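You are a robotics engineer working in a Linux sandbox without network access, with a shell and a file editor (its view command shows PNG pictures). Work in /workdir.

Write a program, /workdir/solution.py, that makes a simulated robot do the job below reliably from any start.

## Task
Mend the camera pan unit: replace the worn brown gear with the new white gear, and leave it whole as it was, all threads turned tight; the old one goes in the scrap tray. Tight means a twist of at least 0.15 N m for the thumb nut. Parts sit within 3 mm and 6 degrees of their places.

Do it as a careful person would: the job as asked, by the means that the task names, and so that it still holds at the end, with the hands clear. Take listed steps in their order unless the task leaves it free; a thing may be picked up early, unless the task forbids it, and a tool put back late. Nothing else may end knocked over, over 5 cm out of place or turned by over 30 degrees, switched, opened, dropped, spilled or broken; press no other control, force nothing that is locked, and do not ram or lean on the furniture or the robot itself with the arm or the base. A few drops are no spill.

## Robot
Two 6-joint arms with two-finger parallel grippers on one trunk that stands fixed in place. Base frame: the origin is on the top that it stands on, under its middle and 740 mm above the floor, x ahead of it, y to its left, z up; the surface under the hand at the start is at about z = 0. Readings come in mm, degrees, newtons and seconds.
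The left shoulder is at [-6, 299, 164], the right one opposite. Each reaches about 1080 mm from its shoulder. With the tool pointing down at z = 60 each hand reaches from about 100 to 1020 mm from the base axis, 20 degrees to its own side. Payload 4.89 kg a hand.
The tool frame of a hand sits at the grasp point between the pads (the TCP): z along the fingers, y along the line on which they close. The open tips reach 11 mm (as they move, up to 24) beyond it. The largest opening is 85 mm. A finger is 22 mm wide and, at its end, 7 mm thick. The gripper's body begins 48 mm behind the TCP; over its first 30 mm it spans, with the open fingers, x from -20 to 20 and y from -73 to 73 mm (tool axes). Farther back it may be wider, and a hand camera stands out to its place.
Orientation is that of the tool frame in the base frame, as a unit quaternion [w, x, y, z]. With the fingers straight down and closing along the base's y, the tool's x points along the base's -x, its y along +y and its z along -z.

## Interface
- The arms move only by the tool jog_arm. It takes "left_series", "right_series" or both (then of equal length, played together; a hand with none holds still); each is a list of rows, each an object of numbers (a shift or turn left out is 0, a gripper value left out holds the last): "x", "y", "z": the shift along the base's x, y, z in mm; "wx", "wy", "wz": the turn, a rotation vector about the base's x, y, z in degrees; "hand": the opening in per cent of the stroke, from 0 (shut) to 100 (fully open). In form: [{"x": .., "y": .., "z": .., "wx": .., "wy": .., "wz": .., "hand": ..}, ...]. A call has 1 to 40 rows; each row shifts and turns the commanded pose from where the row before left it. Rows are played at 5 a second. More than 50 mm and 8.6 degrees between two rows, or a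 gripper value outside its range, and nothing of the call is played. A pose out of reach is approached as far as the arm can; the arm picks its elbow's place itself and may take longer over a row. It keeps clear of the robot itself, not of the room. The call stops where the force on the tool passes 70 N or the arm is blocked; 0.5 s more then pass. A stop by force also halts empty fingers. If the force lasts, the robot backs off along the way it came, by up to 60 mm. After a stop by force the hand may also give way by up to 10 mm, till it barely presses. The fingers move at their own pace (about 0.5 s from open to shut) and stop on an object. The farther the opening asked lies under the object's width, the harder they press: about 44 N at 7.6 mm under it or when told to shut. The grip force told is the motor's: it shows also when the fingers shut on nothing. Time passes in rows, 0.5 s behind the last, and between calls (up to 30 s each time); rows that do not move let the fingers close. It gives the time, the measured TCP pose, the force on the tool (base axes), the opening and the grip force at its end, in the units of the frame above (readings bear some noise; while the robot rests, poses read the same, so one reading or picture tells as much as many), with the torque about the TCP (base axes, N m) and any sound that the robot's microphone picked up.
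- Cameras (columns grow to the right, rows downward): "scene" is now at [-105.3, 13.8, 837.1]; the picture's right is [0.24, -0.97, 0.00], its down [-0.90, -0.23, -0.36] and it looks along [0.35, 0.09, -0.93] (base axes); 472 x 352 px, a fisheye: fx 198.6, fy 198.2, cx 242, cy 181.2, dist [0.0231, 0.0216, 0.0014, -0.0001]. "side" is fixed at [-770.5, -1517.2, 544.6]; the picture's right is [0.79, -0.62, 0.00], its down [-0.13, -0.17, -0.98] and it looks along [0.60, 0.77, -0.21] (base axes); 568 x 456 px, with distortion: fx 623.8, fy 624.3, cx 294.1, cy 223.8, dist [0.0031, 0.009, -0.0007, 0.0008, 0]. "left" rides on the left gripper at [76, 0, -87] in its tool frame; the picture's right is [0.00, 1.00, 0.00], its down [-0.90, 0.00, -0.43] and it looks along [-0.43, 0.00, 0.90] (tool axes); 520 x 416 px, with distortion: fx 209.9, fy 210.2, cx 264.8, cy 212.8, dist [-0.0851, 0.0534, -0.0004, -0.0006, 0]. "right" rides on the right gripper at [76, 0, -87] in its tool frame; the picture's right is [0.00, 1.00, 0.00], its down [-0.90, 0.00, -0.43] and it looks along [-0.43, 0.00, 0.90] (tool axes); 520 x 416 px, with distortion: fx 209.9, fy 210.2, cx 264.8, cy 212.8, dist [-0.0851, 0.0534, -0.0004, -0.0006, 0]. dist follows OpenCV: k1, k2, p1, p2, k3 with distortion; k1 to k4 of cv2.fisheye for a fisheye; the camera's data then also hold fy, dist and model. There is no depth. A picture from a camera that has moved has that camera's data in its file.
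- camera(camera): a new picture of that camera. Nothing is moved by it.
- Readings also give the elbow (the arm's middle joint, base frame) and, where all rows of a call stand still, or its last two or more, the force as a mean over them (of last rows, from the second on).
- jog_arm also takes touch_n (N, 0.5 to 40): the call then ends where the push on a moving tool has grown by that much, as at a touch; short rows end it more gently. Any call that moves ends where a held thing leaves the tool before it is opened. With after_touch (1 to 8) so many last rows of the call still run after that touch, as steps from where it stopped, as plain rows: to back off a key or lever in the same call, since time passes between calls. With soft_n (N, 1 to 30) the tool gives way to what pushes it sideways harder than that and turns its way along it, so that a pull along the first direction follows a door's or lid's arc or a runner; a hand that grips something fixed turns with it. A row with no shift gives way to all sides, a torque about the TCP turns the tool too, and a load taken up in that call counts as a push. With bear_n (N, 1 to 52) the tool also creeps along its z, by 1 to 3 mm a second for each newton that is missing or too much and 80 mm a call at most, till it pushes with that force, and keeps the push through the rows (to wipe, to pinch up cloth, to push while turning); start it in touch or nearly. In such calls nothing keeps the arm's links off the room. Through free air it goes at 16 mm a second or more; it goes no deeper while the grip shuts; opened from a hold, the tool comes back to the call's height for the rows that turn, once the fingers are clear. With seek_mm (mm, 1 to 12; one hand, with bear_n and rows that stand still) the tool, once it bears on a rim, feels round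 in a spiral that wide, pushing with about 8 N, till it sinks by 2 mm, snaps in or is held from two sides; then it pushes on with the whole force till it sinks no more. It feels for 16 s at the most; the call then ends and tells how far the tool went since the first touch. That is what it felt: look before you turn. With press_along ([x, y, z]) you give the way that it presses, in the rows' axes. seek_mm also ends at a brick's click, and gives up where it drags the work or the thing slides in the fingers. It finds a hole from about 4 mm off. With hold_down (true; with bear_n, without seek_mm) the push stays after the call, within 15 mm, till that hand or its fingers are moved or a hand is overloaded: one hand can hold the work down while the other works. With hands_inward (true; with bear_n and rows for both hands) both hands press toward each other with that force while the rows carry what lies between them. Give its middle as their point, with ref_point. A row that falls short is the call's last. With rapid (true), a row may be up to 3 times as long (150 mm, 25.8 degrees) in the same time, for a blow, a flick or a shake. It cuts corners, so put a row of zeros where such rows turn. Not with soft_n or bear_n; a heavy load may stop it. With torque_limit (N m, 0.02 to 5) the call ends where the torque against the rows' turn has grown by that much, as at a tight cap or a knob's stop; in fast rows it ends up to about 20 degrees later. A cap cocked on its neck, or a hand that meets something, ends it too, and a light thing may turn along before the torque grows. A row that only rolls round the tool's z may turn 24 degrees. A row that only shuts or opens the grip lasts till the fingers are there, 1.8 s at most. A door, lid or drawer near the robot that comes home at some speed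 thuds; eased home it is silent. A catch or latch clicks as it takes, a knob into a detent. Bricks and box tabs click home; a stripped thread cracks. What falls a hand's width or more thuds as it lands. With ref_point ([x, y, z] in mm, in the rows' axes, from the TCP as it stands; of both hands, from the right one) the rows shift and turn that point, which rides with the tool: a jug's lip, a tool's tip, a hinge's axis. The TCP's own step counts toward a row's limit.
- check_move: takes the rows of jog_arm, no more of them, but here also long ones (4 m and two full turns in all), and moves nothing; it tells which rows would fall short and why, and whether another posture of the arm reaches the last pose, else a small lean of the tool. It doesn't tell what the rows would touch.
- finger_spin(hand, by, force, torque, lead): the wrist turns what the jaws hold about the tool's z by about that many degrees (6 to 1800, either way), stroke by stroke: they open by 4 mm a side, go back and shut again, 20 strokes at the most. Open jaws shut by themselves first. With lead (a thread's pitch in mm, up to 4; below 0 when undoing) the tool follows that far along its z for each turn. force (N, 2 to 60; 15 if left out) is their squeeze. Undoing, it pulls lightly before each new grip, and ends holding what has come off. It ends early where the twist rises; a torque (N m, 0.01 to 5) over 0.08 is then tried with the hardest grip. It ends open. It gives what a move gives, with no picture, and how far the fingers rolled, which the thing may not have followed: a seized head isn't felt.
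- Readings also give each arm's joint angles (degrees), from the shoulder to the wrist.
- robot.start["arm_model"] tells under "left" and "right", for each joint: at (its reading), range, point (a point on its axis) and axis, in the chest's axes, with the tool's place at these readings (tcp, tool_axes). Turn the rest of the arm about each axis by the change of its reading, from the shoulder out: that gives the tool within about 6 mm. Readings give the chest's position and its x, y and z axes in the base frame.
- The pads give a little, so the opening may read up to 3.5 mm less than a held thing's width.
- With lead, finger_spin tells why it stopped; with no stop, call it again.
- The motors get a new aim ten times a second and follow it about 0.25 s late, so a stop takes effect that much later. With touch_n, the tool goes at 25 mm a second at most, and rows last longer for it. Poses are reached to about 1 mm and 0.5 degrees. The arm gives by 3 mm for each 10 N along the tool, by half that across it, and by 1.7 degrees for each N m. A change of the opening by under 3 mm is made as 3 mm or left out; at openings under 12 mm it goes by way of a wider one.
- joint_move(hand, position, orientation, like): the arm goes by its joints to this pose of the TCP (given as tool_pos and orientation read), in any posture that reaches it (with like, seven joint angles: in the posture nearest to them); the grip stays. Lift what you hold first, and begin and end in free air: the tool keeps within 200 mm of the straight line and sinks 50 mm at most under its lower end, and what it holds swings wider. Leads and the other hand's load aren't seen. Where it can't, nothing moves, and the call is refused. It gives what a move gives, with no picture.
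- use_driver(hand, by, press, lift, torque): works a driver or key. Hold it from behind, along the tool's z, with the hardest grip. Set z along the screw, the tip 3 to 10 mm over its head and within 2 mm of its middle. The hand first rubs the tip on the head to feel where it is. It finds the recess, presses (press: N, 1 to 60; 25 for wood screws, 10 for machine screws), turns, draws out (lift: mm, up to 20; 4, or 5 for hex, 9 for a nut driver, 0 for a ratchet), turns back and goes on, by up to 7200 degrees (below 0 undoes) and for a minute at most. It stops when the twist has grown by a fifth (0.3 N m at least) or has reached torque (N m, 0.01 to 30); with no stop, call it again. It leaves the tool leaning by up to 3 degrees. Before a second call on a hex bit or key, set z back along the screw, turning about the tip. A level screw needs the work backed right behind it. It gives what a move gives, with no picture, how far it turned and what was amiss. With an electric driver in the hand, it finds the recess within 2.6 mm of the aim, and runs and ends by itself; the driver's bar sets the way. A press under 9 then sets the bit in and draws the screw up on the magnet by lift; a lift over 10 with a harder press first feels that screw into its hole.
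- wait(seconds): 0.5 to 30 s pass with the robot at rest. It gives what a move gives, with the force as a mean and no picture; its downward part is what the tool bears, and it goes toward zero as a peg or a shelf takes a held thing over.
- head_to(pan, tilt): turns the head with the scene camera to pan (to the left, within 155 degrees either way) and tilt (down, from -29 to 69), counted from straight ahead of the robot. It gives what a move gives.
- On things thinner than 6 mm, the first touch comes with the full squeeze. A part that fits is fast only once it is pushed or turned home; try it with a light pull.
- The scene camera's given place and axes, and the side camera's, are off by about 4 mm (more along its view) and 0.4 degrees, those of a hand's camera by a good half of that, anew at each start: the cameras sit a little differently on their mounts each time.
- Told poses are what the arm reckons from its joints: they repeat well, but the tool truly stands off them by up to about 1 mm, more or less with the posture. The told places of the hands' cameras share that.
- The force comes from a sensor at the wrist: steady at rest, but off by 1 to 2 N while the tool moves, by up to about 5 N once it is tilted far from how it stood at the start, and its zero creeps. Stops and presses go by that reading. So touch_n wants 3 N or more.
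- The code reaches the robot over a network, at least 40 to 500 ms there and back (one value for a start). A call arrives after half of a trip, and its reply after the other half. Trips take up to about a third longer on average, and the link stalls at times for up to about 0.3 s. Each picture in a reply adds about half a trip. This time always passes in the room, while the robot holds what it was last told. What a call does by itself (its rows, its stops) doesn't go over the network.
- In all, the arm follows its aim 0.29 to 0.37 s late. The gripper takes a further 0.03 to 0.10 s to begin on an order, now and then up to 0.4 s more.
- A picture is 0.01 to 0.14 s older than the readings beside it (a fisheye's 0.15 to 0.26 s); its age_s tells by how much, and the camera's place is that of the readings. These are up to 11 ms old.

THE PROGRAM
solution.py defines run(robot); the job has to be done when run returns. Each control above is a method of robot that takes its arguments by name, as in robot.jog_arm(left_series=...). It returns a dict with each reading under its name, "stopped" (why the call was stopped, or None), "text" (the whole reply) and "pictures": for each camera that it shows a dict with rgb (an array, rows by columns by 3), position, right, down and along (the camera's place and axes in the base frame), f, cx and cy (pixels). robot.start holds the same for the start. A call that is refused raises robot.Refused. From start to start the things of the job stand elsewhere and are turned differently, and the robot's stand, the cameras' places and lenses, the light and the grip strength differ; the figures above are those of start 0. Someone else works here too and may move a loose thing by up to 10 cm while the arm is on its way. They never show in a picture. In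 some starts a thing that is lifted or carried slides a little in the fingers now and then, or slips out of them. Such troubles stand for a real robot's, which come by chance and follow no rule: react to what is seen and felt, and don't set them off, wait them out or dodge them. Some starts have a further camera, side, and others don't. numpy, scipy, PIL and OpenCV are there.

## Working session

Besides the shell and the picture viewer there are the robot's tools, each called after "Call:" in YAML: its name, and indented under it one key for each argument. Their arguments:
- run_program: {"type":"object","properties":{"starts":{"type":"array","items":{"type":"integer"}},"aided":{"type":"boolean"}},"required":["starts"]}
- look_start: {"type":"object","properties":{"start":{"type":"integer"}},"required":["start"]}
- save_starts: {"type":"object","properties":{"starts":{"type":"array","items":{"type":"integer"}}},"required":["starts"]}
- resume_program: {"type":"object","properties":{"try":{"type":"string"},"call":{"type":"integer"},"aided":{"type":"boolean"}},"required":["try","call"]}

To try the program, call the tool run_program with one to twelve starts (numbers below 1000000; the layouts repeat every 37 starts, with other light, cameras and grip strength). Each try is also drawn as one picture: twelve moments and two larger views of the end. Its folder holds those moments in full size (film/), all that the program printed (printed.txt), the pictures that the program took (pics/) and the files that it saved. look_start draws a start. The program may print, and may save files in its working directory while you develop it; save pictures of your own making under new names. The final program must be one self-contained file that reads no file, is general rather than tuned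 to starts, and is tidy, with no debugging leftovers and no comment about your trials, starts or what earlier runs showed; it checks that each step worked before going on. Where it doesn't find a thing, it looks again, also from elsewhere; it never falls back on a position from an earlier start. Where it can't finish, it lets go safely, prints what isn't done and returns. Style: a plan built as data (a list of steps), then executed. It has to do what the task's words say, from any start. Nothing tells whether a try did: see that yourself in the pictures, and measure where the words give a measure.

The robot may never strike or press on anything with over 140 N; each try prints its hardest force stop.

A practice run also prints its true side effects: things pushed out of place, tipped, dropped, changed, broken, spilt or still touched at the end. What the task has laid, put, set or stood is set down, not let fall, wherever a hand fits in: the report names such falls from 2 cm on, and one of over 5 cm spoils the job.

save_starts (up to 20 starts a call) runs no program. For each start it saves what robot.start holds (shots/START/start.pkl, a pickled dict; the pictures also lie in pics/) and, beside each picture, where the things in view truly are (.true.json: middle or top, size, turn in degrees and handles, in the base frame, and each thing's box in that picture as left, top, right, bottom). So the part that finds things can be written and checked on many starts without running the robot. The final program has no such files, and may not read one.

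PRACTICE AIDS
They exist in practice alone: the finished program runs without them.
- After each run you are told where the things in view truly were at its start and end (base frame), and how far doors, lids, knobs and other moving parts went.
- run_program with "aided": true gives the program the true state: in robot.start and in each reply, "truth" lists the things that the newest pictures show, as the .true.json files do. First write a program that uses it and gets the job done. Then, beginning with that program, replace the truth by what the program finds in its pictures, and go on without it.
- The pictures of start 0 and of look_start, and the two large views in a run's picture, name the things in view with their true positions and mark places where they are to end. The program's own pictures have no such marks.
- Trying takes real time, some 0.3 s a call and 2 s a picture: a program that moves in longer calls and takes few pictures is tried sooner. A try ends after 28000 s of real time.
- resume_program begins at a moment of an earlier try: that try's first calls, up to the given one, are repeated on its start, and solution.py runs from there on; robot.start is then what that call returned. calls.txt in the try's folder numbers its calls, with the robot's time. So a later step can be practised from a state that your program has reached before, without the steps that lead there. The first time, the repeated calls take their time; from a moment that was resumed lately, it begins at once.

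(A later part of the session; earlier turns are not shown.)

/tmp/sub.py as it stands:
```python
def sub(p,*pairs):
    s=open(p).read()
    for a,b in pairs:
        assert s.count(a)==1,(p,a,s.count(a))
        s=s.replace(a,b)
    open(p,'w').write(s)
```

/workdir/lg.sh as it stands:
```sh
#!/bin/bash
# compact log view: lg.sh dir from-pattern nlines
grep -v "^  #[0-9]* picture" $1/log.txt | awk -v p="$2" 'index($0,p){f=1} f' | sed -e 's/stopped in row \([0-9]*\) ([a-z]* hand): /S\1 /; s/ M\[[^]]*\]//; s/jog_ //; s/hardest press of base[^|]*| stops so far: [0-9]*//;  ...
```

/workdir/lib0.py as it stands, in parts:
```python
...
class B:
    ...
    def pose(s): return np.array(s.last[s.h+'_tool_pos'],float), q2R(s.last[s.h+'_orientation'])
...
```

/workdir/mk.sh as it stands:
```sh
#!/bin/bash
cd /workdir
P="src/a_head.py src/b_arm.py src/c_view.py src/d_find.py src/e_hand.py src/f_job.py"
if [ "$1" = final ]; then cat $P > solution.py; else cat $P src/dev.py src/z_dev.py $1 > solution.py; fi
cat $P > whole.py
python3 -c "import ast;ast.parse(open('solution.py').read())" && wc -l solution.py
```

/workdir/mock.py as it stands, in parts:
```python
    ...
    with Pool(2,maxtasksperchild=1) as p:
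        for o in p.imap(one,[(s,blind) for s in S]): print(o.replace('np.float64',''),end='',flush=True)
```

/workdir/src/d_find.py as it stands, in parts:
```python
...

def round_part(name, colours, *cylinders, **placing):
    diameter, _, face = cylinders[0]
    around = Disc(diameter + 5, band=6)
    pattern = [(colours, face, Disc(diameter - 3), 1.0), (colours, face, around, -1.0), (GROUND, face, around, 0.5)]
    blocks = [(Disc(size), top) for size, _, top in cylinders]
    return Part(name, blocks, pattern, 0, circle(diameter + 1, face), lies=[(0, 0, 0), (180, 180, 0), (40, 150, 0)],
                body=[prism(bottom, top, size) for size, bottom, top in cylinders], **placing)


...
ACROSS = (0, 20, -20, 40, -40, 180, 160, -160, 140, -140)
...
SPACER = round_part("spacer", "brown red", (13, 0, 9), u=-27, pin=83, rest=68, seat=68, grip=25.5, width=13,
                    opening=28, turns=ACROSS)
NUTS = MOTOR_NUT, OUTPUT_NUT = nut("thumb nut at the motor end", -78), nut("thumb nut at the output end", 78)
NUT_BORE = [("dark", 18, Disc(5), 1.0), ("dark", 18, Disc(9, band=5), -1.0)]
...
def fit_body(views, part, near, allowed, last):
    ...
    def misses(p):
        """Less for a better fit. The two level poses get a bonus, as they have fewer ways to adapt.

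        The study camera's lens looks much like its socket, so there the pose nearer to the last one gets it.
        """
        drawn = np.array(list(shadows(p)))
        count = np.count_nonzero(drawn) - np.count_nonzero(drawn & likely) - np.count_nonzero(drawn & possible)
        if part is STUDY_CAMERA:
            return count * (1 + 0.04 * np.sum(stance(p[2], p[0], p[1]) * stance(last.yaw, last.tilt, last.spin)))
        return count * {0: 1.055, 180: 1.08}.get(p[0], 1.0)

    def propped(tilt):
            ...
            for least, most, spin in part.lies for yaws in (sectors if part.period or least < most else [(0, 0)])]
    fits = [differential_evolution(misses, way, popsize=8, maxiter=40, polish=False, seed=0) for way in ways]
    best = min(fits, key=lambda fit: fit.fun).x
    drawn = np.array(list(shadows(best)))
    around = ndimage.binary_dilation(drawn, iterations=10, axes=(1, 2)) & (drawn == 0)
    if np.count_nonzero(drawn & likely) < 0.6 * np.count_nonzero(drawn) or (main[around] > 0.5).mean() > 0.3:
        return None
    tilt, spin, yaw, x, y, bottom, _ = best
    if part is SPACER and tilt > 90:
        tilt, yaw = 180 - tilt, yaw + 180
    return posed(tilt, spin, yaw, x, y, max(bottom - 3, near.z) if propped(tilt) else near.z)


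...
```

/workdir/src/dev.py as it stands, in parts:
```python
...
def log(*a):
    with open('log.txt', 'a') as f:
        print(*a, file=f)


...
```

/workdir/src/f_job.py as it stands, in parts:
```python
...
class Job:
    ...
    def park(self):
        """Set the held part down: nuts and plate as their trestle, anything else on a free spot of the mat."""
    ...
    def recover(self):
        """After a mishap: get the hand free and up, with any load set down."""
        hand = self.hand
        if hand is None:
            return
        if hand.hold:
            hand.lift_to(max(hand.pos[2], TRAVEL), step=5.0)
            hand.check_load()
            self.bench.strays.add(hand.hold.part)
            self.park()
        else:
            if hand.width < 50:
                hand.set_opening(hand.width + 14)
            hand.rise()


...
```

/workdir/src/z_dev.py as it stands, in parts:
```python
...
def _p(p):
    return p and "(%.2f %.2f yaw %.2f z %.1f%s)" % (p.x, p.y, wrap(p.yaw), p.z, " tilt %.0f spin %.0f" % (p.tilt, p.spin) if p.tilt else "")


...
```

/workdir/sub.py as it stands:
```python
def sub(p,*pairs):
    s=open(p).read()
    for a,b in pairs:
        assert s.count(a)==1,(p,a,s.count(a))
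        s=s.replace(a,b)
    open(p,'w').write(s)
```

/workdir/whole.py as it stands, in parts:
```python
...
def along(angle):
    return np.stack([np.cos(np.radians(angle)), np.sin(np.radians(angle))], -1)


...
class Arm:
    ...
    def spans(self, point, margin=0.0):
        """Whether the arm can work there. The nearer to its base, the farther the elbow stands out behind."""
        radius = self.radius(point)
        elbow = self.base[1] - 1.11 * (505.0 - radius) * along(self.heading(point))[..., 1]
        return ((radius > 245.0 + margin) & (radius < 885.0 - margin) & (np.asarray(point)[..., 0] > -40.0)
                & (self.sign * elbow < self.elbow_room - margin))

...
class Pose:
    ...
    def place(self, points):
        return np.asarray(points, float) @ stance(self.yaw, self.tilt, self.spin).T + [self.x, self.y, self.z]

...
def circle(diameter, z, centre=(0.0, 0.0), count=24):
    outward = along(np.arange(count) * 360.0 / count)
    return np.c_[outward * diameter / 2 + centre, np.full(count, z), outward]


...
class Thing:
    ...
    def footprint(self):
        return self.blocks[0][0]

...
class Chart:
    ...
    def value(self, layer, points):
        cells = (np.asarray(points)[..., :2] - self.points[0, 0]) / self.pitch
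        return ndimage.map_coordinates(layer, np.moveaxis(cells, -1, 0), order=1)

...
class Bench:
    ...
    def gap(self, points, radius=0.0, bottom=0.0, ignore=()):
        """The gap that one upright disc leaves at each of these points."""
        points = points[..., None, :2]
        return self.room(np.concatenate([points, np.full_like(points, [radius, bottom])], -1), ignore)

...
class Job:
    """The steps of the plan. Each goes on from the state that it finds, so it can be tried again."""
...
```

```bash
cd /workdir && ./lg.sh runs/047_start30 "256.46 -348.50" 32 170 | grep -v -E "match|outline"; cat t43.py | head -50
```

```text
     body brass output gear near (264.70 -351.50 yaw 0.00 z 0.0) -> (256.46 -348.50 yaw -0.95 z 25.9 tilt 113 spin 0) [279.5, -348.9, 16.2] unit (192.35 -233.07 yaw -127.
   > find brass output gear (256.46 -348.50 yaw -0.95 z 25.9 tilt 113 spin 0)
     T brass output gear [278.0, -348.0, 15.0] -106.0 112 [-25.0, 56.0]
  #411 968s l [188.9, -431.8, 185.3] yaw 179.9 F[0.4, -0.7, 0.2] w14.0  
  #412 969s l [259.0, -347.9, 185.5] yaw 179.3 F[-0.3, -0.4, 0.1] w64.4  
  #413 977s l [259.1, -348.6, 26.4] yaw 178.9 F[0.5, 0.4, 0.7] w64.4 {'touch_n': 5.0} 
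   > straddle brass output gear (180.0, 25.5, 68.0, True, 0.0)
  #414 981s l [258.8, -349.3, 27.1] yaw 178.6 F[-0.5, -0.6, -0.5] w48.8  
  #415 983s l [258.9, -348.3, 185.5] yaw 178.9 F[0.6, -0.5, -2.8] w48.8  
  #417 985s l [260.2, -299.9, 185.4] yaw -179.7 F[0.7, -0.3, -1.3] w48.8  
  #418 992s l [361.6, 298.8, 185.8] yaw 30.0 F[0.3, -0.4, -1.2] w48.1  heard: thud
  #419 993s l [360.5, 299.7, 185.2] yaw 29.9 F[0.2, -0.6, -0.9] w48.1  
  #420 996s l [360.9, 299.3, 185.1] yaw 30.4 F[-2.0, -0.6, -6.4] w48.1  
  #421 997s l [360.1, 299.5, 82.6] yaw 30.4 F[-2.5, -1.3, -5.9] w48.1  
  #422 1004s l [360.1, 298.8, 22.7] yaw 30.4 F[-2.2, 0.1, -6.3] w48.1 {'touch_n': 3.5} S32 TOUCH
  #423 1006s l [360.1, 298.8, 22.7] yaw 30.4 F[-2.4, -0.1, -5.0] w64.1  
  #424 1008s l [359.8, 298.6, 185.8] yaw 30.4 F[-2.2, -1.0, -5.2] w64.1  
  #425 1010s l [360.0, 299.1, 186.2] yaw 30.4 F[0.1, -0.9, -0.3] w64.1  
  #427 1012s l [426.5, 337.4, 185.7] yaw 30.3 F[-0.3, -0.7, 0.1] w64.1  
  #428 1013s l [425.5, 337.5, 135.7] yaw 30.3 F[0.1, -1.0, 0.6] w64.1  
     share blue 0.00
     share red 0.00
  #431 1014s l [425.6, 337.3, 185.6] yaw 30.3 F[0.1, -0.6, 0.0] w64.1  
  #432 1018s l [459.4, 226.8, 185.2] yaw -90.0 F[0.8, -0.3, -0.2] w64.1  
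  #433 1020s l [459.9, 227.1, 134.6] yaw -89.9 F[0.8, -0.5, 0.4] w64.1  
  #436 1021s l [459.8, 227.1, 184.9] yaw -89.9 F[0.5, 0.1, -0.3] w64.1  
  #437 1025s l [404.8, 410.7, 184.7] yaw 30.3 F[0.5, -1.4, -0.5] w64.1  
  #438 1026s l [405.6, 410.8, 134.8] yaw 30.0 F[0.5, -0.4, 0.0] w64.1  
     body brass output gear near (380.10 302.80 yaw 0.00 z 0.0) -> (378.26 304.02 yaw 0.00 z 0.0) [378.3, 304.0, 25.0] unit (192.35 -233.07 yaw -127.51 z 0.0)
  #441 1030s l [405.5, 410.7, 184.8] yaw 30.1 F[0.7, -1.3, -0.1] w64.1  
from t41 import *
from multiprocessing import Pool
import whole
de=whole.differential_evolution
def one(d):
    out=''
    seen=set()
    for part,near,U,vs,T in cases(d):
        if T is None or (part is MOTOR_NUT and near.z) or T['centre'][2]>60: continue
        key=(part.name,tuple(T['centre']))
        if key in seen: continue
        seen.add(key)
        if T['foot_top_z'][0]==4: near=replace(near,z=4.)
        b=Bench(); b.poses[UNIT]=U; b.seated=set(); F=[]
        whole.differential_evolution=lambda *a,**k:(F.append(de(*a,**k)),F[-1])[1]
        pose=fit_body(vs,part,near,lambda p:b.vacant(p,part,near.z),near)
        best=min(f.fun for f in F)
        out+='%s %-12s true tilt %3d -> %s err %s  up %.3f down %.3f side %.3f\n'%(d[5:],part.name[:12],T['tilt'],pose and (round(pose.tilt),round(pose.yaw)),pose and (pose.place([0,0,part.height/2])-T['centre']).round(0),F[0].fun/best,F[1].fun/best,min(f.fun for f in F[2:])/best)
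    return out
if __name__=='__main__':
    with Pool(2) as p:
        for o in p.imap(one,sys.argv[1:]): print(o,end='')
```

```bash
cd /workdir && ./lg.sh runs/047_start1 "DROP thumb" 2000 175 | grep -E "DROP|  T |> |!!|==|thud|TOUCH" | grep -v -E "recover|housing|pan unit" | head -70
```

```text
  DROP thumb nut at the motor end [200.0, 199.9, 185.0] row {'x': -37, 'y': 4, 'z': 0}
     T thumb nut [272.0, 339.0, -729.0] -9.0 90 [-741.0, -717.0]
     T thumb nut [99.0, 215.0, 9.0] -30.0 0 [0.0, 18.0]
     T thumb nut [295.0, 336.0, -729.0] -9.0 90 [-744.0, -713.0]
     T thumb nut [99.0, 215.0, 9.0] -30.0 0 [0.0, 18.0]
  !! park  Trouble('the thumb nut at the motor end slipped out of the fingers')
  !! take_off thumb nut at the motor end Trouble('the thumb nut at the motor end slipped out of the fingers')
== take_off thumb nut at the motor end
== take thumb nut at the motor end
     body thumb nut at the motor end near (179.83 70.67 yaw 0.00 z 0.0) -> (180.09 67.24 yaw -86.35 z 4.6 tilt 42 spin 0) [180.5, 61.3, 11.3] unit (261.09 127.41 yaw -128.62 z
   > find thumb nut at the motor end (180.09 67.24 yaw -86.35 z 4.6 tilt 42 spin 0)
     T thumb nut [415.0, 317.0, -729.0] -9.0 90 [-744.0, -714.0]
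     T thumb nut [99.0, 215.0, 9.0] -30.0 0 [0.0, 18.0]
  !! straddle thumb nut at the motor end OutOfReach('the right hand has no room or reach')
  !! take thumb nut at the motor end OutOfReach('the right hand has no room or reach')
  !! take_off thumb nut at the motor end OutOfReach('the right hand has no room or reach')
== take_off thumb nut at the motor end
== withdraw 
== take thumb nut at the motor end
   > calibrate  ('left', [-1.38, -0.96, 0.88, -0.0, -0.14, 0.38, -0.3], '(261.57 127.81 yaw -128.48 z 0.0)')
     body thumb nut at the motor end near (335.93 -7.93 yaw 0.00 z 0.0) -> None None unit (261.57 127.81 yaw -128.48 z 0.0)
     body thumb nut at the motor end near (339.59 10.40 yaw 0.00 z 0.0) -> None None unit (261.57 127.81 yaw -128.48 z 0.0)
     body thumb nut at the motor end near (282.33 219.33 yaw 0.00 z 0.0) -> (272.64 214.11 yaw -33.42 z 5.6 tilt 53 spin 0) [278.7, 210.1, 10.9] unit (261.57 127.81 yaw -128.4
   > find thumb nut at the motor end (272.64 214.11 yaw -33.42 z 5.6 tilt 53 spin 0)
     T thumb nut [415.0, 317.0, -729.0] -9.0 90 [-744.0, -714.0]
     T thumb nut [99.0, 215.0, 9.0] -30.0 0 [0.0, 18.0]
  !! straddle thumb nut at the motor end OutOfReach('the left hand has no room or reach')
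  !! take thumb nut at the motor end OutOfReach('the left hand has no room or reach')
  !! take_off thumb nut at the motor end OutOfReach('the left hand has no room or reach')
== take_off thumb nut at the motor end
== withdraw 
== take thumb nut at the motor end
     body thumb nut at the motor end near (178.00 72.50 yaw 0.00 z 0.0) -> None None unit (261.57 127.81 yaw -128.48 z 0.0)
     body thumb nut at the motor end near (339.17 -6.33 yaw 0.00 z 0.0) -> None None unit (261.57 127.81 yaw -128.48 z 0.0)
     body thumb nut at the motor end near (339.33 -6.50 yaw 0.00 z 0.0) -> None None unit (261.57 127.81 yaw -128.48 z 0.0)
     body thumb nut at the motor end near (342.83 4.50 yaw 0.00 z 0.0) -> None None unit (261.57 127.81 yaw -128.48 z 0.0)
  !! find thumb nut at the motor end OutOfReach('the thumb nut at the motor end is not to be found')
     T thumb nut [415.0, 317.0, -729.0] -9.0 90 [-744.0, -714.0]
     T thumb nut [99.0, 215.0, 9.0] -30.0 0 [0.0, 18.0]
  !! take thumb nut at the motor end OutOfReach('the thumb nut at the motor end is not to be found')
  !! take_off thumb nut at the motor end OutOfReach('the thumb nut at the motor end is not to be found')
== take_off thumb nut at the motor end
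== withdraw 
== take thumb nut at the motor end
     body thumb nut at the motor end near (304.50 -17.33 yaw 0.00 z 0.0) -> (296.44 -12.95 yaw 30.56 z 5.6 tilt 53 spin 0) [302.7, -9.3, 10.9] unit (261.57 127.81 yaw -128.48 
   > find thumb nut at the motor end (296.44 -12.95 yaw 30.56 z 5.6 tilt 53 spin 0)
     T thumb nut [415.0, 317.0, -729.0] -9.0 90 [-744.0, -714.0]
     T thumb nut [99.0, 215.0, 9.0] -30.0 0 [0.0, 18.0]
  !! straddle thumb nut at the motor end OutOfReach('the left hand has no room or reach')
  !! shove thumb nut at the motor end OutOfReach('the left hand has no room or reach')
  !! take thumb nut at the motor end OutOfReach('the left hand has no room or reach')
  !! take_off thumb nut at the motor end OutOfReach('the left hand has no room or reach')
== take_off thumb nut at the motor end
== withdraw 
== take thumb nut at the motor end
     body thumb nut at the motor end near (339.33 -6.50 yaw 0.00 z 0.0) -> None None unit (261.57 127.81 yaw -128.48 z 0.0)
     body thumb nut at the motor end near (304.50 -17.33 yaw 0.00 z 0.0) -> None None unit (261.57 127.81 yaw -128.48 z 0.0)
     body thumb nut at the motor end near (89.83 210.00 yaw 0.00 z 0.0) -> None None unit (261.57 127.81 yaw -128.48 z 0.0)
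     body thumb nut at the motor end near (177.83 87.33 yaw 0.00 z 0.0) -> None None unit (261.57 127.81 yaw -128.48 z 0.0)
  !! find thumb nut at the motor end OutOfReach('the thumb nut at the motor end is not to be found')
     T thumb nut [415.0, 317.0, -729.0] -9.0 90 [-744.0, -714.0]
     T thumb nut [99.0, 215.0, 9.0] -30.0 0 [0.0, 18.0]
  !! take thumb nut at the motor end OutOfReach('the thumb nut at the motor end is not to be found')
  !! take_off thumb nut at the motor end OutOfReach('the thumb nut at the motor end is not to be found')
== take_off thumb nut at the motor end
== withdraw 
== take thumb nut at the motor end
     body thumb nut at the motor end near (318.44 -18.45 yaw 0.00 z 0.0) -> None None unit (261.57 127.81 yaw -128.48 z 0.0)
     body thumb nut at the motor end near (336.77 -7.45 yaw 0.00 z 0.0) -> None None unit (261.57 127.81 yaw -128.48 z 0.0)
     body thumb nut at the motor end near (339.33 -6.50 yaw 0.00 z 0.0) -> (328.35 -9.25 yaw -58.44 z 5.9 tilt 58 spin 0) [332.3, -15.7, 10.7] unit (261.57 127.81 yaw -128.48 
```

```bash
cd /workdir && cat t41.py | head -40; grep -l "DROP spacer" runs/*/log.txt | wc -l; python3 t43.py $(grep -l "body spacer" runs/*/log.txt | xargs -n1 dirname) 2>&1 | grep spacer | sed 's/np.float64//g' | cut -c1-130
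```

```text
from ov import *
import re,sys
def cases(d):
    """(part, near, result, files, truth) for each body fit in a run"""
    L=open(d+'/log.txt').read().split('\n'); pics=[]; mounts={}; out=[]
    for l in L:
        m=re.match(r"\s+#(\d+) picture (left|right)",l)
        if m: pics.append(int(m[1]))
        m=re.search(r"calibrate\s+\('(\w+)', (\[[^]]*\])",l)
        if m: mounts[m[1]]=np.array(eval(m[2]))
        m=re.match(r"\s+body (.*) near \((\S+) (\S+) yaw \S+ z (\S+)\) -> .* unit \((\S+) (\S+) yaw (\S+)",l)
        if m:
            part=[p for p in (STUDY_CAMERA,PLATE,MOTOR_NUT,OUTPUT_NUT,SPACER,NEW_GEAR,BLUE_GEAR,BRASS_GEAR,WORN_GEAR) if p.name==m[1]][0]
            near=Pose(float(m[2]),float(m[3]),0,float(m[4])); U=Pose(*map(float,m.groups()[4:]))
            vs=[hv(pic(d,n),mounts[load(pic(d,n))[3]]) for n in pics[-3:]]
            nm=part.name.replace('new ','').split(' at ')[0]
            T=[t for v in vs for t in v.T if nm in t['name'] and np.linalg.norm(t['centre'][:2]-near.xy)<25]
            out.append((part,near,U,vs,T[-1] if T else None))
    return out
def tile(v,part,near,pose,half=28,sc=3):
    z=near.z+part.height/2; P=Pose(near.x,near.y)
    a=rect(v,P,z,half,half,sc)
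    U,V=np.meshgrid(np.arange(-half,half,1/sc),np.arange(half,-half,-1/sc))
    m=np.nan_to_num(v.sample(P.place(np.stack([U,V,0*U+z],-1)),sum(v.colours[c] for c in part.colours.split())))>.5
    cv2.drawContours(a,cv2.findContours(m.astype(np.uint8),cv2.RETR_LIST,cv2.CHAIN_APPROX_NONE)[0],-1,(255,0,255),1)
    if pose:
        for rim in pose.place(part.body):
            q=P.local(v.on_plane(v.rays(rim),z)); q=np.int32(np.c_[(q[:,0]+half)*sc,(half-q[:,1])*sc])
            cv2.polylines(a,[cv2.convexHull(q)],True,(0,255,255),1)
    return a
if __name__=='__main__':
    ims=[]
    for d in sys.argv[1:]:
        for part,near,U,vs,T in cases(d):
            if T is None or T['tilt'] in (0,180): continue
            pose=fit_body(vs,part,near,lambda p:True,near)
            print(d,part.name,T['centre'],T['tilt'],pose and (round(pose.tilt),round(pose.yaw)))
            ims+=[tile(v,part,near,pose) for v in vs]
    grid(ims,6)
11
033_start15 spacer       true tilt   0 -> (0, 180) err [-0.00  0.00  0.00]  up 0.977 down 1.000 side 0.898
033_start19 spacer       true tilt   0 -> (0, 180) err [ 0.00 -0.00  0.00]  up 0.977 down 1.000 side 0.869
034_start15 spacer       true tilt   0 -> (0, 180) err [-0.00 -0.00  0.00]  up 0.977 down 1.000 side 0.902
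034_start15 spacer       true tilt   0 -> (0, 180) err [ 0.00 -0.00  0.00]  up 0.977 down 1.000 side 0.897
034_start15 spacer       true tilt   0 -> (0, 180) err [ 0.00 -0.00  0.00]  up 0.977 down 1.000 side 0.897
034_start19 spacer       true tilt   0 -> (0, 180) err [1.00 0.00 0.00]  up 0.977 down 1.000 side 0.883
034_start33 spacer       true tilt   0 -> (0, 180) err [0.00 0.00 0.00]  up 0.977 down 1.000 side 0.901
034_start9 spacer       true tilt   0 -> (0, 180) err [-1.00  1.00  0.00]  up 0.977 down 1.000 side 0.868
035_start36 spacer       true tilt 180 -> (0, 180) err [-0.00  0.00  0.00]  up 0.977 down 1.000 side 0.923
035_start36 spacer       true tilt 180 -> (0, 180) err [-0.00  0.00  0.00]  up 0.977 down 1.000 side 0.888
036_start206 spacer       true tilt   0 -> (0, 180) err [ 0.00 -0.00  0.00]  up 0.977 down 1.000 side 0.904
047_start16 spacer       true tilt   0 -> (0, 180) err [ 1.00 -0.00  0.00]  up 0.977 down 1.000 side 0.911
047_start16 spacer       true tilt   0 -> (0, 180) err [ 1.00 -1.00  0.00]  up 0.977 down 1.000 side 0.895
047_start16 spacer       true tilt   0 -> (0, 180) err [ 1.00 -0.00  0.00]  up 0.977 down 1.000 side 0.905
047_start16 spacer       true tilt   0 -> (0, 180) err [1.00 0.00 0.00]  up 0.977 down 1.000 side 0.912
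047_start16 spacer       true tilt   0 -> (0, 180) err [ 0.00 -0.00  0.00]  up 0.977 down 1.000 side 0.918
047_start16 spacer       true tilt   0 -> (0, 180) err [1.00 0.00 0.00]  up 0.977 down 1.000 side 0.917
047_start16 spacer       true tilt   0 -> (0, 180) err [ 1.00 -0.00  0.00]  up 0.977 down 1.000 side 0.913
047_start16 spacer       true tilt   0 -> (0, 180) err [ 0.00 -0.00  0.00]  up 0.977 down 1.000 side 0.907
047_start20 spacer       true tilt   0 -> (0, 180) err [-0.00 -1.00  0.00]  up 0.977 down 1.000 side 0.881
047_start33 spacer       true tilt   0 -> (0, 180) err [ 0.00 -1.00  0.00]  up 0.977 down 1.000 side 0.888
047_start5 spacer       true tilt  90 -> (0, 180) err [ 1.00 -1.00 -2.00]  up 0.977 down 1.000 side 0.993
047_start5 spacer       true tilt  90 -> (0, 180) err [ 1.00 -0.00 -2.00]  up 0.977 down 1.000 side 0.992
047_start5 spacer       true tilt  90 -> (0, 180) err [ 1.00 -0.00 -2.00]  up 0.977 down 1.000 side 0.991
047_start5 spacer       true tilt  90 -> (0, 180) err [ 2.00 -0.00 -2.00]  up 0.977 down 1.000 side 0.988
```

```bash
cd /workdir && python3 - <<'E'
from sub import sub
sub('src/d_find.py',
("def round_part(name, colours, *cylinders, **placing):","def round_part(name, colours, *cylinders, lies=((0, 0, 0), (180, 180, 0), (40, 150, 0)), **placing):"),
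("circle(diameter + 1, face), lies=[(0, 0, 0), (180, 180, 0), (40, 150, 0)],\n","circle(diameter + 1, face), lies=lies,\n"),
("                    opening=28, turns=ACROSS)\nNUTS","                    opening=28, turns=ACROSS, lies=[(0, 0, 0), (85, 90, 0)])\nNUTS"),
("""    if part is SPACER and tilt > 90:
        tilt, yaw = 180 - tilt, yaw + 180
""",""))
E
./mk.sh >/dev/null; sed -e "s/F\[1\].fun\/best,min(f.fun for f in F\[2:\])/0,min(f.fun for f in F[1:])/" -e "s/if T is None or/if part is not SPACER or T is None or/" t43.py > t43s.py; python3 t43s.py $(grep -l "body spacer" runs/*/log.txt | xargs -n1 dirname) 2>&1 | sed 's/np.float64//g' | cut -c1-130
```

```text
033_start15 spacer       true tilt   0 -> (0, 0) err [-0.00  0.00  0.00]  up 1.000 down 0.000 side 0.867
033_start19 spacer       true tilt   0 -> (0, 0) err [ 0.00 -0.00  0.00]  up 1.000 down 0.000 side 0.835
034_start15 spacer       true tilt   0 -> (0, 0) err [-0.00 -0.00  0.00]  up 1.000 down 0.000 side 0.860
034_start15 spacer       true tilt   0 -> (0, 0) err [ 0.00 -0.00  0.00]  up 1.000 down 0.000 side 0.856
034_start15 spacer       true tilt   0 -> (0, 0) err [ 0.00 -0.00  0.00]  up 1.000 down 0.000 side 0.873
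034_start19 spacer       true tilt   0 -> (0, 0) err [1.00 0.00 0.00]  up 1.000 down 0.000 side 0.848
034_start33 spacer       true tilt   0 -> (0, 0) err [0.00 0.00 0.00]  up 1.000 down 0.000 side 0.860
034_start9 spacer       true tilt   0 -> (0, 0) err [-1.00  1.00  0.00]  up 1.000 down 0.000 side 0.847
035_start36 spacer       true tilt 180 -> (0, 0) err [-0.00  0.00  0.00]  up 1.000 down 0.000 side 0.890
035_start36 spacer       true tilt 180 -> (0, 0) err [-0.00  0.00  0.00]  up 1.000 down 0.000 side 0.855
036_start206 spacer       true tilt   0 -> (0, 0) err [ 0.00 -0.00  0.00]  up 1.000 down 0.000 side 0.880
047_start16 spacer       true tilt   0 -> (0, 0) err [ 1.00 -0.00  0.00]  up 1.000 down 0.000 side 0.865
047_start16 spacer       true tilt   0 -> (0, 0) err [ 1.00 -1.00  0.00]  up 1.000 down 0.000 side 0.859
047_start16 spacer       true tilt   0 -> (0, 0) err [ 1.00 -0.00  0.00]  up 1.000 down 0.000 side 0.864
047_start16 spacer       true tilt   0 -> (0, 0) err [1.00 0.00 0.00]  up 1.000 down 0.000 side 0.864
047_start16 spacer       true tilt   0 -> (0, 0) err [ 0.00 -0.00  0.00]  up 1.000 down 0.000 side 0.890
047_start16 spacer       true tilt   0 -> (0, 0) err [1.00 0.00 0.00]  up 1.000 down 0.000 side 0.870
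047_start16 spacer       true tilt   0 -> (0, 0) err [ 1.00 -0.00  0.00]  up 1.000 down 0.000 side 0.871
047_start16 spacer       true tilt   0 -> (0, 0) err [ 0.00 -0.00  0.00]  up 1.000 down 0.000 side 0.863
047_start20 spacer       true tilt   0 -> (0, 0) err [-0.00 -1.00  0.00]  up 1.000 down 0.000 side 0.854
047_start33 spacer       true tilt   0 -> (0, 0) err [ 0.00 -1.00  0.00]  up 1.000 down 0.000 side 0.852
047_start5 spacer       true tilt  90 -> (86, 304) err [ 1.00 -1.00  1.00]  up 0.988 down 0.000 side 1.000
047_start5 spacer       true tilt  90 -> (86, 152) err [ 1.00 -0.00  1.00]  up 0.988 down 0.000 side 1.000
047_start5 spacer       true tilt  90 -> (87, 153) err [ 1.00 -0.00  1.00]  up 0.988 down 0.000 side 1.000
047_start5 spacer       true tilt  90 -> (86, 146) err [ 1.00 -0.00  1.00]  up 0.990 down 0.000 side 1.000
```

```bash
cd /workdir && python3 - <<'E'
from sub import sub
sub('src/d_find.py',
("""        return count * {0: 1.055, 180: 1.08}.get(p[0], 1.0)
""","""        return count if part is SPACER else count * {0: 1.055, 180: 1.08}.get(p[0], 1.0)
"""))
sub('src/f_job.py',
("""            self.bench.strays.add(hand.hold.part)
            self.park()
""","""            self.bench.strays.add(hand.hold.part)
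            hand.hold = replace(hand.hold, proper=hand.hold.proper and not hand.hold.tilt)
            self.park()
"""))
E
./mk.sh >/dev/null
for d in runs/0{2,3,4}*_start*; do if [ -f $d/printed.txt ] && ! grep -q "Dropper\|MODE" $d/solution.py; then grep -v "^The worn\|^Not done" $d/printed.txt | uniq | sed "s|^|$(basename $d) |"; fi; done | grep -v slipped | grep -E "^0(3[0-9]|4[0-9])" | cut -c1-150 | head -60
```

```text
030_start101 scrap the worn brown gear: the left hand has no room or reach
030_start101 scrap the worn brown gear: the fingers did not close on the worn brown gear
030_start103 put on the thumb nut at the motor end: the right hand has no room or reach
030_start106 put on the blue gear: the fingers did not close on the blue gear
030_start109 take off the thumb nut at the motor end: the left hand has no room or reach
030_start111 put on the blue gear: the fingers did not close on the blue gear
030_start111 put on the blue gear: the right hand has no room or reach
032_start19 again the thumb nut at the output end: the right hand has no room or reach
032_start19 again the thumb nut at the output end: the left hand has no room or reach
032_start19 again the thumb nut at the output end: the right hand has no room or reach
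032_start19 again the thumb nut at the output end: the left hand has no room or reach
032_start19 again the thumb nut at the output end: the thumb nut at the output end is not to be found
032_start19 FAILED again the thumb nut at the output end
032_start33 again the thumb nut at the output end: the fingers did not close on the thumb nut at the output end
032_start33 again the thumb nut at the output end: the right hand has no room or reach
032_start33 again the thumb nut at the output end: the left hand has no room or reach
032_start33 again the thumb nut at the output end: the fingers did not close on the thumb nut at the output end
032_start33 tumble the new white gear: row 1 steps farther than a row can; nothing moved
032_start33 recover: row 1 steps farther than a row can; nothing moved
032_start33 FAILED tumble the new white gear
036_start200 put on the bearing plate: the bearing plate does not go down its pin
036_start203 put on the blue gear: the fingers met something on their way down to the blue gear
036_start204 put on the bearing plate: the bearing plate does not go down its pin
036_start209 take off the blue gear: the fingers met something on their way down to the blue gear
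036_start210 take off the blue gear: the fingers met something on their way down to the blue gear
036_start210 scrap the worn brown gear: the right hand has no room or reach
036_start210 put on the new white gear: the fingers did not close on the new white gear
036_start210 put on the bearing plate: the bearing plate does not go down its pin
037_start220 put on the thumb nut at the motor end: the left hand has no room or reach
037_start220 put on the thumb nut at the output end: the fingers did not close on the thumb nut at the output end
037_start220 put on the thumb nut at the output end: the left hand has no room or reach
037_start222 put on the study camera: the study camera does not go down its pin
037_start222 put on the study camera: the fingers met something on their way down to the study camera
038_start224 put on the blue gear: the fingers did not close on the blue gear
038_start226 take off the thumb nut at the output end: the fingers did not close on the thumb nut at the output end
038_start230 put on the thumb nut at the output end: the fingers did not close on the thumb nut at the output end
038_start233 put on the thumb nut at the motor end: the fingers did not close on the thumb nut at the motor end
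040_start247 scrap the worn brown gear: the right hand has no room or reach
040_start247 scrap the worn brown gear: the fingers did not close on the worn brown gear
040_start249 scrap the worn brown gear: the left hand has no room or reach
040_start250 put on the brass output gear: the brass output gear does not go down its pin
040_start254 put on the thumb nut at the output end: the right hand has no room or reach
040_start255 put on the brass output gear: the fingers did not close on the brass output gear
040_start255 put on the brass output gear: the brass output gear does not go down its pin
040_start257 put on the blue gear: the fingers met something on their way down to the blue gear
040_start257 put on the thumb nut at the motor end: the left hand has no room or reach
046_start235 put on the blue gear: the fingers did not close on the blue gear
046_start235 put on the blue gear: the blue gear is not to be found
046_start239 put on the brass output gear: the brass output gear does not go down its pin
046_start246 put on the study camera: the fingers did not close on the study camera
```

```bash
cd /workdir && cat > src/x_move.py <<'E'

# the hand is sent to an empty spot up to 100 mm from a loose part, to exercise the search
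RNG, DONE = [], set()
_pick = Job.pick


def pick(self, part, pose, on_pin):
    if not RNG:
        RNG.append(np.random.default_rng(int(self.robot.start["pictures"]["left"]["rgb"].sum()) % 100000))
    rng = RNG[0]
    if not on_pin and part not in DONE and rng.random() < 0.7:
        DONE.add(part)
        for _ in range(60):
            xy = pose.xy + rng.uniform(45, 100) * along(rng.uniform(0, 360))
            fake = replace(pose, x=xy[0], y=xy[1])
            pts = fake.place([[u, v, 0] for u, v, r in part.footprint.discs])
            if self.bench.gap(pts).min() > 32 and self.hand.spans(xy, 10) and self.bench.chart.value(self.bench.bare, xy[None])[0] > 20:
                log("  MOVE", part.name, _p(pose), "->", _p(fake))
                self.bench.poses[part] = pose = fake
                break
    return _pick(self, part, pose, on_pin)


Job.pick = pick
E
./mk.sh src/x_move.py
```

```text
1724 solution.py
```

Call:
run_program:
  starts: [235,239,250,255,16,20,3,10]
  aided: true

```text
start 235: the program ran to its end; ended at 2221 s after 833 calls; force stops 0; side effects: none; picture: runs/048_start235/film.png
truly, at the start (base frame, mm): pan unit housing middle [245.0, -33.0, 48.0], turned -113.0 degrees; white gear middle [141.0, 206.0, 15.0], turned -126.0 degrees; blue gear middle [244.0, -35.0, 65.0], turned -113.0 degrees; brass output gear middle [232.0, -63.0, 87.0], turned -113.0 degrees; bearing plate middle [245.0, -33.0, 81.0], turned -113.0 degrees; thumb nut middle [275.0, 39.0, 92.0], turned -113.0 degrees; thumb nut middle [215.0, -105.0, 92.0], turned -113.0 degrees; study camera middle [227.0, -61.0, 123.0], turned -113.0 degrees; worn brown gear middle [256.0, -8.0, 57.0], turned -113.0 degrees; pan scrap top [200.0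, -249.0, 4.0], turned -61.0 degrees; pan unit leaflet middle [437.0, -81.0, 133.0], turned -91.0 degrees
truly, at the end (base frame, mm): pan unit housing middle [242.0, -31.0, 48.0], turned -112.0 degrees; white gear middle [252.0, -6.0, 57.0], turned 72.0 degrees; blue gear middle [241.0, -33.0, 65.0], turned 137.0 degrees; brass output gear middle [229.0, -62.0, 87.0], turned -116.0 degrees; bearing plate middle [241.0, -31.0, 81.0], turned -112.0 degrees; thumb nut middle [272.0, 41.0, 92.0], turned 47.0 degrees; thumb nut middle [212.0, -103.0, 92.0], turned -38.0 degrees; study camera middle [224.0, -60.0, 123.0], turned -112.0 degrees; worn brown gear middle [201.0, -250.0, 15.0], turned -120.0 degrees; pan scrap top [200.0, -249.0, 4.0], turned -61.0 degrees
put on the blue gear: the fingers did not close on the blue gear
put on the spacer: the fingers did not close on the spacer
put on the bearing plate: the fingers did not close on the bearing plate
put on the bearing plate: the fingers did not close on the bearing plate
put on the bearing plate: the bearing plate slipped out of the fingers
put on the thumb nut at the motor end: the fingers did not close on the thumb nut at the motor end
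put on the thumb nut at the motor end: the thumb nut at the motor end slipped out of the fingers
put on the thumb nut at the output end: the fingers did not close on the thumb nut at the output end
put on the study camera: the fingers did not close on the study camera
The worn gear is in the scrap tray, and the unit is whole again with the new gear in it.

start 239: the program ran to its end; ended at 1891 s after 740 calls; force stops 0; side effects: none; picture: runs/048_start239/film.png
truly, at the start (base frame, mm): pan unit housing middle [182.0, -89.0, 48.0], turned -141.0 degrees; white gear middle [213.0, 152.0, 15.0], turned -117.0 degrees; blue gear middle [181.0, -90.0, 65.0], turned -141.0 degrees; brass output gear middle [157.0, -110.0, 87.0], turned -141.0 degrees; bearing plate middle [182.0, -89.0, 81.0], turned -141.0 degrees; thumb nut middle [243.0, -40.0, 92.0], turned -141.0 degrees; study camera middle [153.0, -105.0, 123.0], turned -141.0 degrees; worn brown gear middle [203.0, -72.0, 57.0], turned -141.0 degrees; pan scrap top [245.0, -386.0, 4.0], turned -58.0 degrees; pan unit leaflet middle [491.0, -83.0, 133.0], turned -97.0 degrees; scrap tray middle [245.0, -386.0, 9.0], turned -58.0 degrees
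truly, at the end (base frame, mm): pan unit housing middle [181.0, -86.0, 48.0], turned -142.0 degrees; white gear middle [202.0, -69.0, 57.0], turned 42.0 degrees; blue gear middle [179.0, -87.0, 65.0], turned 137.0 degrees; brass output gear middle [155.0, -106.0, 87.0], turned 70.0 degrees; bearing plate middle [181.0, -86.0, 81.0], turned -141.0 degrees; thumb nut middle [242.0, -37.0, 92.0], turned 70.0 degrees; thumb nut middle [119.0, -134.0, 92.0], turned -164.0 degrees; study camera middle [151.0, -102.0, 123.0], turned -141.0 degrees; worn brown gear middle [245.0, -388.0, 15.0], turned -120.0 degrees; pan scrap top [245.0, -386.0, 4.0], turned -58.0 degrees
put on the blue gear: the blue gear does not go down its pin
put on the blue gear: the fingers met something on their way down to the blue gear
put on the blue gear: the fingers did not close on the blue gear
put on the brass output gear: the fingers did not close on the brass output gear
put on the spacer: the fingers did not close on the spacer
put on the thumb nut at the motor end: the fingers did not close on the thumb nut at the motor end
put on the thumb nut at the output end: the fingers did not close on the thumb nut at the output end
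put on the study camera: the fingers did not close on the study camera
The worn gear is in the scrap tray, and the unit is whole again with the new gear in it.

start 250: the program ran to its end; ended at 1603 s after 597 calls; force stops 0; side effects: none; picture: runs/048_start250/film.png
truly, at the start (base frame, mm): pan unit housing middle [185.0, 87.0, 48.0], turned -98.0 degrees; white gear middle [358.0, 255.0, 15.0], turned -94.0 degrees; blue gear middle [185.0, 85.0, 65.0], turned -98.0 degrees; bearing plate middle [185.0, 87.0, 81.0], turned -98.0 degrees; thumb nut middle [197.0, 164.0, 92.0], turned -98.0 degrees; thumb nut middle [174.0, 10.0, 92.0], turned -98.0 degrees; study camera middle [174.0, 55.0, 123.0], turned -98.0 degrees; pan scrap top [207.0, -273.0, 4.0], turned -91.0 degrees; pan unit leaflet middle [505.0, -131.0, 133.0], turned -92.0 degrees; spares tray middle [358.0, 255.0, 9.0], turned -94.0 degrees
truly, at the end (base frame, mm): pan unit housing middle [182.0, 88.0, 48.0], turned -98.0 degrees; white gear middle [185.0, 115.0, 57.0], turned 89.0 degrees; blue gear middle [182.0, 86.0, 65.0], turned -98.0 degrees; bearing plate middle [181.0, 88.0, 81.0], turned -98.0 degrees; thumb nut middle [193.0, 166.0, 92.0], turned 24.0 degrees; thumb nut middle [171.0, 11.0, 92.0], turned -16.0 degrees; study camera middle [171.0, 56.0, 123.0], turned -98.0 degrees; worn brown gear middle [207.0, -273.0, 15.0], turned -119.0 degrees; pan scrap top [207.0, -273.0, 4.0], turned -91.0 degrees
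put on the spacer: the fingers did not close on the spacer
put on the thumb nut at the motor end: the fingers did not close on the thumb nut at the motor end
put on the thumb nut at the output end: the fingers did not close on the thumb nut at the output end
put on the thumb nut at the output end: the thumb nut at the output end slipped out of the fingers
put on the study camera: the fingers did not close on the study camera
The worn gear is in the scrap tray, and the unit is whole again with the new gear in it.

start 255: the program ran to its end; ended at 1881 s after 680 calls; force stops 0; side effects: none; picture: runs/048_start255/film.png
truly, at the start (base frame, mm): pan unit housing middle [265.0, 54.0, 48.0], turned -64.0 degrees; white gear middle [221.0, 278.0, 15.0], turned -68.0 degrees; blue gear middle [266.0, 52.0, 65.0], turned -64.0 degrees; brass output gear middle [279.0, 24.0, 87.0], turned -64.0 degrees; bearing plate middle [265.0, 54.0, 81.0], turned -64.0 degrees; thumb nut middle [231.0, 125.0, 92.0], turned -64.0 degrees; thumb nut middle [299.0, -16.0, 92.0], turned -64.0 degrees; study camera middle [274.0, 22.0, 123.0], turned -64.0 degrees; worn brown gear middle [253.0, 79.0, 57.0], turned -64.0 degrees; pan scrap top [235.0, -202.0, 4.0], turned 165.0 degrees; pan unit leaflet middle [477.0, 45.0, 133.0], turned -87.0 degrees; scrap tray middle [235.0, -202.0, 9.0], turned 165.0 degrees
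truly, at the end (base frame, mm): pan unit housing middle [262.0, 52.0, 48.0], turned -65.0 degrees; white gear middle [251.0, 77.0, 57.0], turned -134.0 degrees; blue gear middle [264.0, 50.0, 65.0], turned -64.0 degrees; brass output gear middle [277.0, 22.0, 87.0], turned -125.0 degrees; bearing plate middle [262.0, 52.0, 80.0], turned -65.0 degrees; thumb nut middle [229.0, 122.0, 92.0], turned 70.0 degrees; thumb nut middle [295.0, -19.0, 92.0], turned 84.0 degrees; study camera middle [271.0, 20.0, 123.0], turned -65.0 degrees; worn brown gear middle [236.0, -203.0, 15.0], turned -90.0 degrees; pan scrap top [235.0, -202.0, 4.0], turned 165.0 degrees
put on the new white gear: the fingers did not close on the new white gear
put on the brass output gear: the fingers did not close on the brass output gear
put on the spacer: the fingers met something on their way down to the spacer
put on the thumb nut at the motor end: the fingers did not close on the thumb nut at the motor end
put on the thumb nut at the motor end: the fingers did not close on the thumb nut at the motor end
put on the thumb nut at the output end: the fingers did not close on the thumb nut at the output end
The worn gear is in the scrap tray, and the unit is whole again with the new gear in it.

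start 16: the program ran to its end; ended at 1975 s after 726 calls; force stops 0; side effects: none; picture: runs/048_start16/film.png
truly, at the start (base frame, mm): pan unit housing middle [256.0, -56.0, 48.0], turned 104.0 degrees; white gear middle [22.0, -232.0, 15.0], turned 76.0 degrees; blue gear middle [255.0, -54.0, 65.0], turned 104.0 degrees; brass output gear middle [247.0, -24.0, 87.0], turned 104.0 degrees; bearing plate middle [256.0, -56.0, 81.0], turned 104.0 degrees; thumb nut middle [275.0, -131.0, 92.0], turned 104.0 degrees; thumb nut middle [236.0, 20.0, 92.0], turned 104.0 degrees; study camera middle [253.0, -22.0, 123.0], turned 104.0 degrees; worn brown gear middle [262.0, -82.0, 57.0], turned 104.0 degrees; pan scrap top [65.0, 169.0, 4.0], turned -144.0 degrees; plate rest middle [255.0, 190.0, 9.0], turned 90.0 degrees
truly, at the end (base frame, mm): pan unit housing middle [254.0, -55.0, 48.0], turned 105.0 degrees; white gear middle [261.0, -82.0, 57.0], turned -179.0 degrees; blue gear middle [253.0, -53.0, 65.0], turned -105.0 degrees; brass output gear middle [245.0, -23.0, 87.0], turned -176.0 degrees; bearing plate middle [254.0, -56.0, 81.0], turned 105.0 degrees; thumb nut middle [273.0, -131.0, 92.0], turned 155.0 degrees; thumb nut middle [234.0, 20.0, 92.0], turned 169.0 degrees; study camera middle [251.0, -21.0, 123.0], turned 105.0 degrees; worn brown gear middle [80.0, 180.0, 15.0], turned -158.0 degrees; pan scrap top [65.0, 169.0, 4.0], turned -144.0 degrees
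put on the new white gear: the fingers did not close on the new white gear
put on the blue gear: the fingers did not close on the blue gear
put on the brass output gear: the fingers did not close on the brass output gear
put on the spacer: the fingers did not close on the spacer
put on the thumb nut at the output end: the fingers did not close on the thumb nut at the output end
put on the study camera: the left hand has no room or reach
put on the study camera: the fingers did not close on the study camera
The worn gear is in the scrap tray, and the unit is whole again with the new gear in it.

start 20: the program ran to its end; ended at 1819 s after 658 calls; force stops 0; side effects: none; picture: runs/048_start20/film.png
truly, at the start (base frame, mm): pan unit housing middle [180.0, 4.0, 48.0], turned 8.0 degrees; white gear middle [152.0, -175.0, 15.0], turned 75.0 degrees; blue gear middle [182.0, 5.0, 65.0], turned 8.0 degrees; brass output gear middle [213.0, 9.0, 87.0], turned 8.0 degrees; bearing plate middle [180.0, 4.0, 81.0], turned 8.0 degrees; thumb nut middle [103.0, -6.0, 92.0], turned 8.0 degrees; thumb nut middle [258.0, 14.0, 92.0], turned 8.0 degrees; study camera middle [214.0, 3.0, 123.0], turned 8.0 degrees; worn brown gear middle [153.0, 1.0, 57.0], turned 8.0 degrees; pan scrap top [15.0, 177.0, 4.0], turned -111.0 degrees
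truly, at the end (base frame, mm): pan unit housing middle [179.0, 8.0, 48.0], turned 7.0 degrees; white gear middle [152.0, 4.0, 57.0], turned 3.0 degrees; blue gear middle [181.0, 8.0, 65.0], turned 38.0 degrees; brass output gear middle [212.0, 12.0, 87.0], turned 8.0 degrees; bearing plate middle [179.0, 8.0, 81.0], turned 7.0 degrees; thumb nut middle [102.0, -2.0, 92.0], turned -70.0 degrees; thumb nut middle [256.0, 18.0, 92.0], turned -12.0 degrees; study camera middle [213.0, 6.0, 123.0], turned 8.0 degrees; worn brown gear middle [12.0, 177.0, 15.0], turned 28.0 degrees; pan scrap top [15.0, 177.0, 4.0], turned -111.0 degrees
put on the blue gear: the fingers did not close on the blue gear
put on the brass output gear: the fingers did not close on the brass output gear
put on the spacer: the fingers did not close on the spacer
put on the thumb nut at the motor end: the fingers did not close on the thumb nut at the motor end
put on the thumb nut at the output end: the fingers did not close on the thumb nut at the output end
put on the study camera: the fingers did not close on the study camera
The worn gear is in the scrap tray, and the unit is whole again with the new gear in it.

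start 3: the program ran to its end; ended at 1659 s after 605 calls; force stops 0; side effects: none; picture: runs/048_start3/film.png
truly, at the start (base frame, mm): pan unit housing middle [192.0, -149.0, 48.0], turned -34.0 degrees; white gear middle [174.0, 156.0, 15.0], turned -105.0 degrees; blue gear middle [194.0, -150.0, 65.0], turned -34.0 degrees; brass output gear middle [219.0, -167.0, 87.0], turned -34.0 degrees; bearing plate middle [192.0, -149.0, 81.0], turned -34.0 degrees; thumb nut middle [128.0, -105.0, 92.0], turned -34.0 degrees; thumb nut middle [256.0, -193.0, 92.0], turned -34.0 degrees; study camera middle [216.0, -172.0, 123.0], turned -34.0 degrees; worn brown gear middle [170.0, -133.0, 57.0], turned -34.0 degrees; pan scrap top [227.0, -394.0, 4.0], turned -121.0 degrees; pan unit leaflet middle [487.0, -35.0, 133.0], turned -84.0 degrees
truly, at the end (base frame, mm): pan unit housing middle [193.0, -146.0, 48.0], turned -34.0 degrees; white gear middle [170.0, -131.0, 57.0], turned 142.0 degrees; blue gear middle [194.0, -147.0, 65.0], turned -34.0 degrees; brass output gear middle [220.0, -164.0, 87.0], turned -34.0 degrees; bearing plate middle [193.0, -146.0, 80.0], turned -34.0 degrees; thumb nut middle [128.0, -103.0, 92.0], turned 76.0 degrees; thumb nut middle [258.0, -189.0, 92.0], turned -48.0 degrees; study camera middle [217.0, -169.0, 123.0], turned -34.0 degrees; worn brown gear middle [229.0, -393.0, 15.0], turned -119.0 degrees; pan scrap top [227.0, -394.0, 4.0], turned -121.0 degrees
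put on the brass output gear: the fingers did not close on the brass output gear
put on the spacer: the fingers did not close on the spacer
put on the thumb nut at the output end: the fingers did not close on the thumb nut at the output end
put on the study camera: the fingers did not close on the study camera
The worn gear is in the scrap tray, and the unit is whole again with the new gear in it.

start 10: the program ran to its end; ended at 1772 s after 683 calls; force stops 0; side effects: none; picture: runs/048_start10/film.png
truly, at the start (base frame, mm): pan unit housing middle [199.0, 105.0, 48.0], turned -62.0 degrees; white gear middle [190.0, 360.0, 15.0], turned -90.0 degrees; blue gear middle [200.0, 104.0, 65.0], turned -62.0 degrees; brass output gear middle [215.0, 76.0, 87.0], turned -62.0 degrees; bearing plate middle [199.0, 105.0, 81.0], turned -62.0 degrees; thumb nut middle [163.0, 174.0, 92.0], turned -62.0 degrees; thumb nut middle [236.0, 37.0, 92.0], turned -62.0 degrees; study camera middle [210.0, 74.0, 123.0], turned -62.0 degrees; worn brown gear middle [187.0, 129.0, 57.0], turned -62.0 degrees; pan scrap top [108.0, -289.0, 4.0], turned -89.0 degrees; pan unit leaflet middle [423.0, 69.0, 133.0], turned -93.0 degrees; spares tray middle [190.0, 360.0, 9.0], turned -90.0 degrees
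truly, at the end (base frame, mm): pan unit housing middle [193.0, 101.0, 48.0], turned -59.0 degrees; white gear middle [179.0, 125.0, 57.0], turned 120.0 degrees; blue gear middle [194.0, 99.0, 65.0], turned 112.0 degrees; brass output gear middle [210.0, 73.0, 87.0], turned -58.0 degrees; orange spacer middle [179.0, 125.0, 72.0], turned -110.0 degrees; bearing plate middle [193.0, 101.0, 80.0], turned -59.0 degrees; thumb nut middle [153.0, 168.0, 92.0], turned 140.0 degrees; study camera middle [205.0, 70.0, 123.0], turned -59.0 degrees; worn brown gear middle [114.0, -269.0, 15.0], turned -90.0 degrees; pan scrap top [108.0, -289.0, 4.0], turned -89.0 degrees
put on the blue gear: the fingers did not close on the blue gear
put on the spacer: the fingers did not close on the spacer
put on the bearing plate: the fingers did not close on the bearing plate
put on the thumb nut at the motor end: the fingers did not close on the thumb nut at the motor end
put on the thumb nut at the output end: the fingers did not close on the thumb nut at the output end
The worn gear is in the scrap tray, and the unit is whole again with the new gear in it.
```

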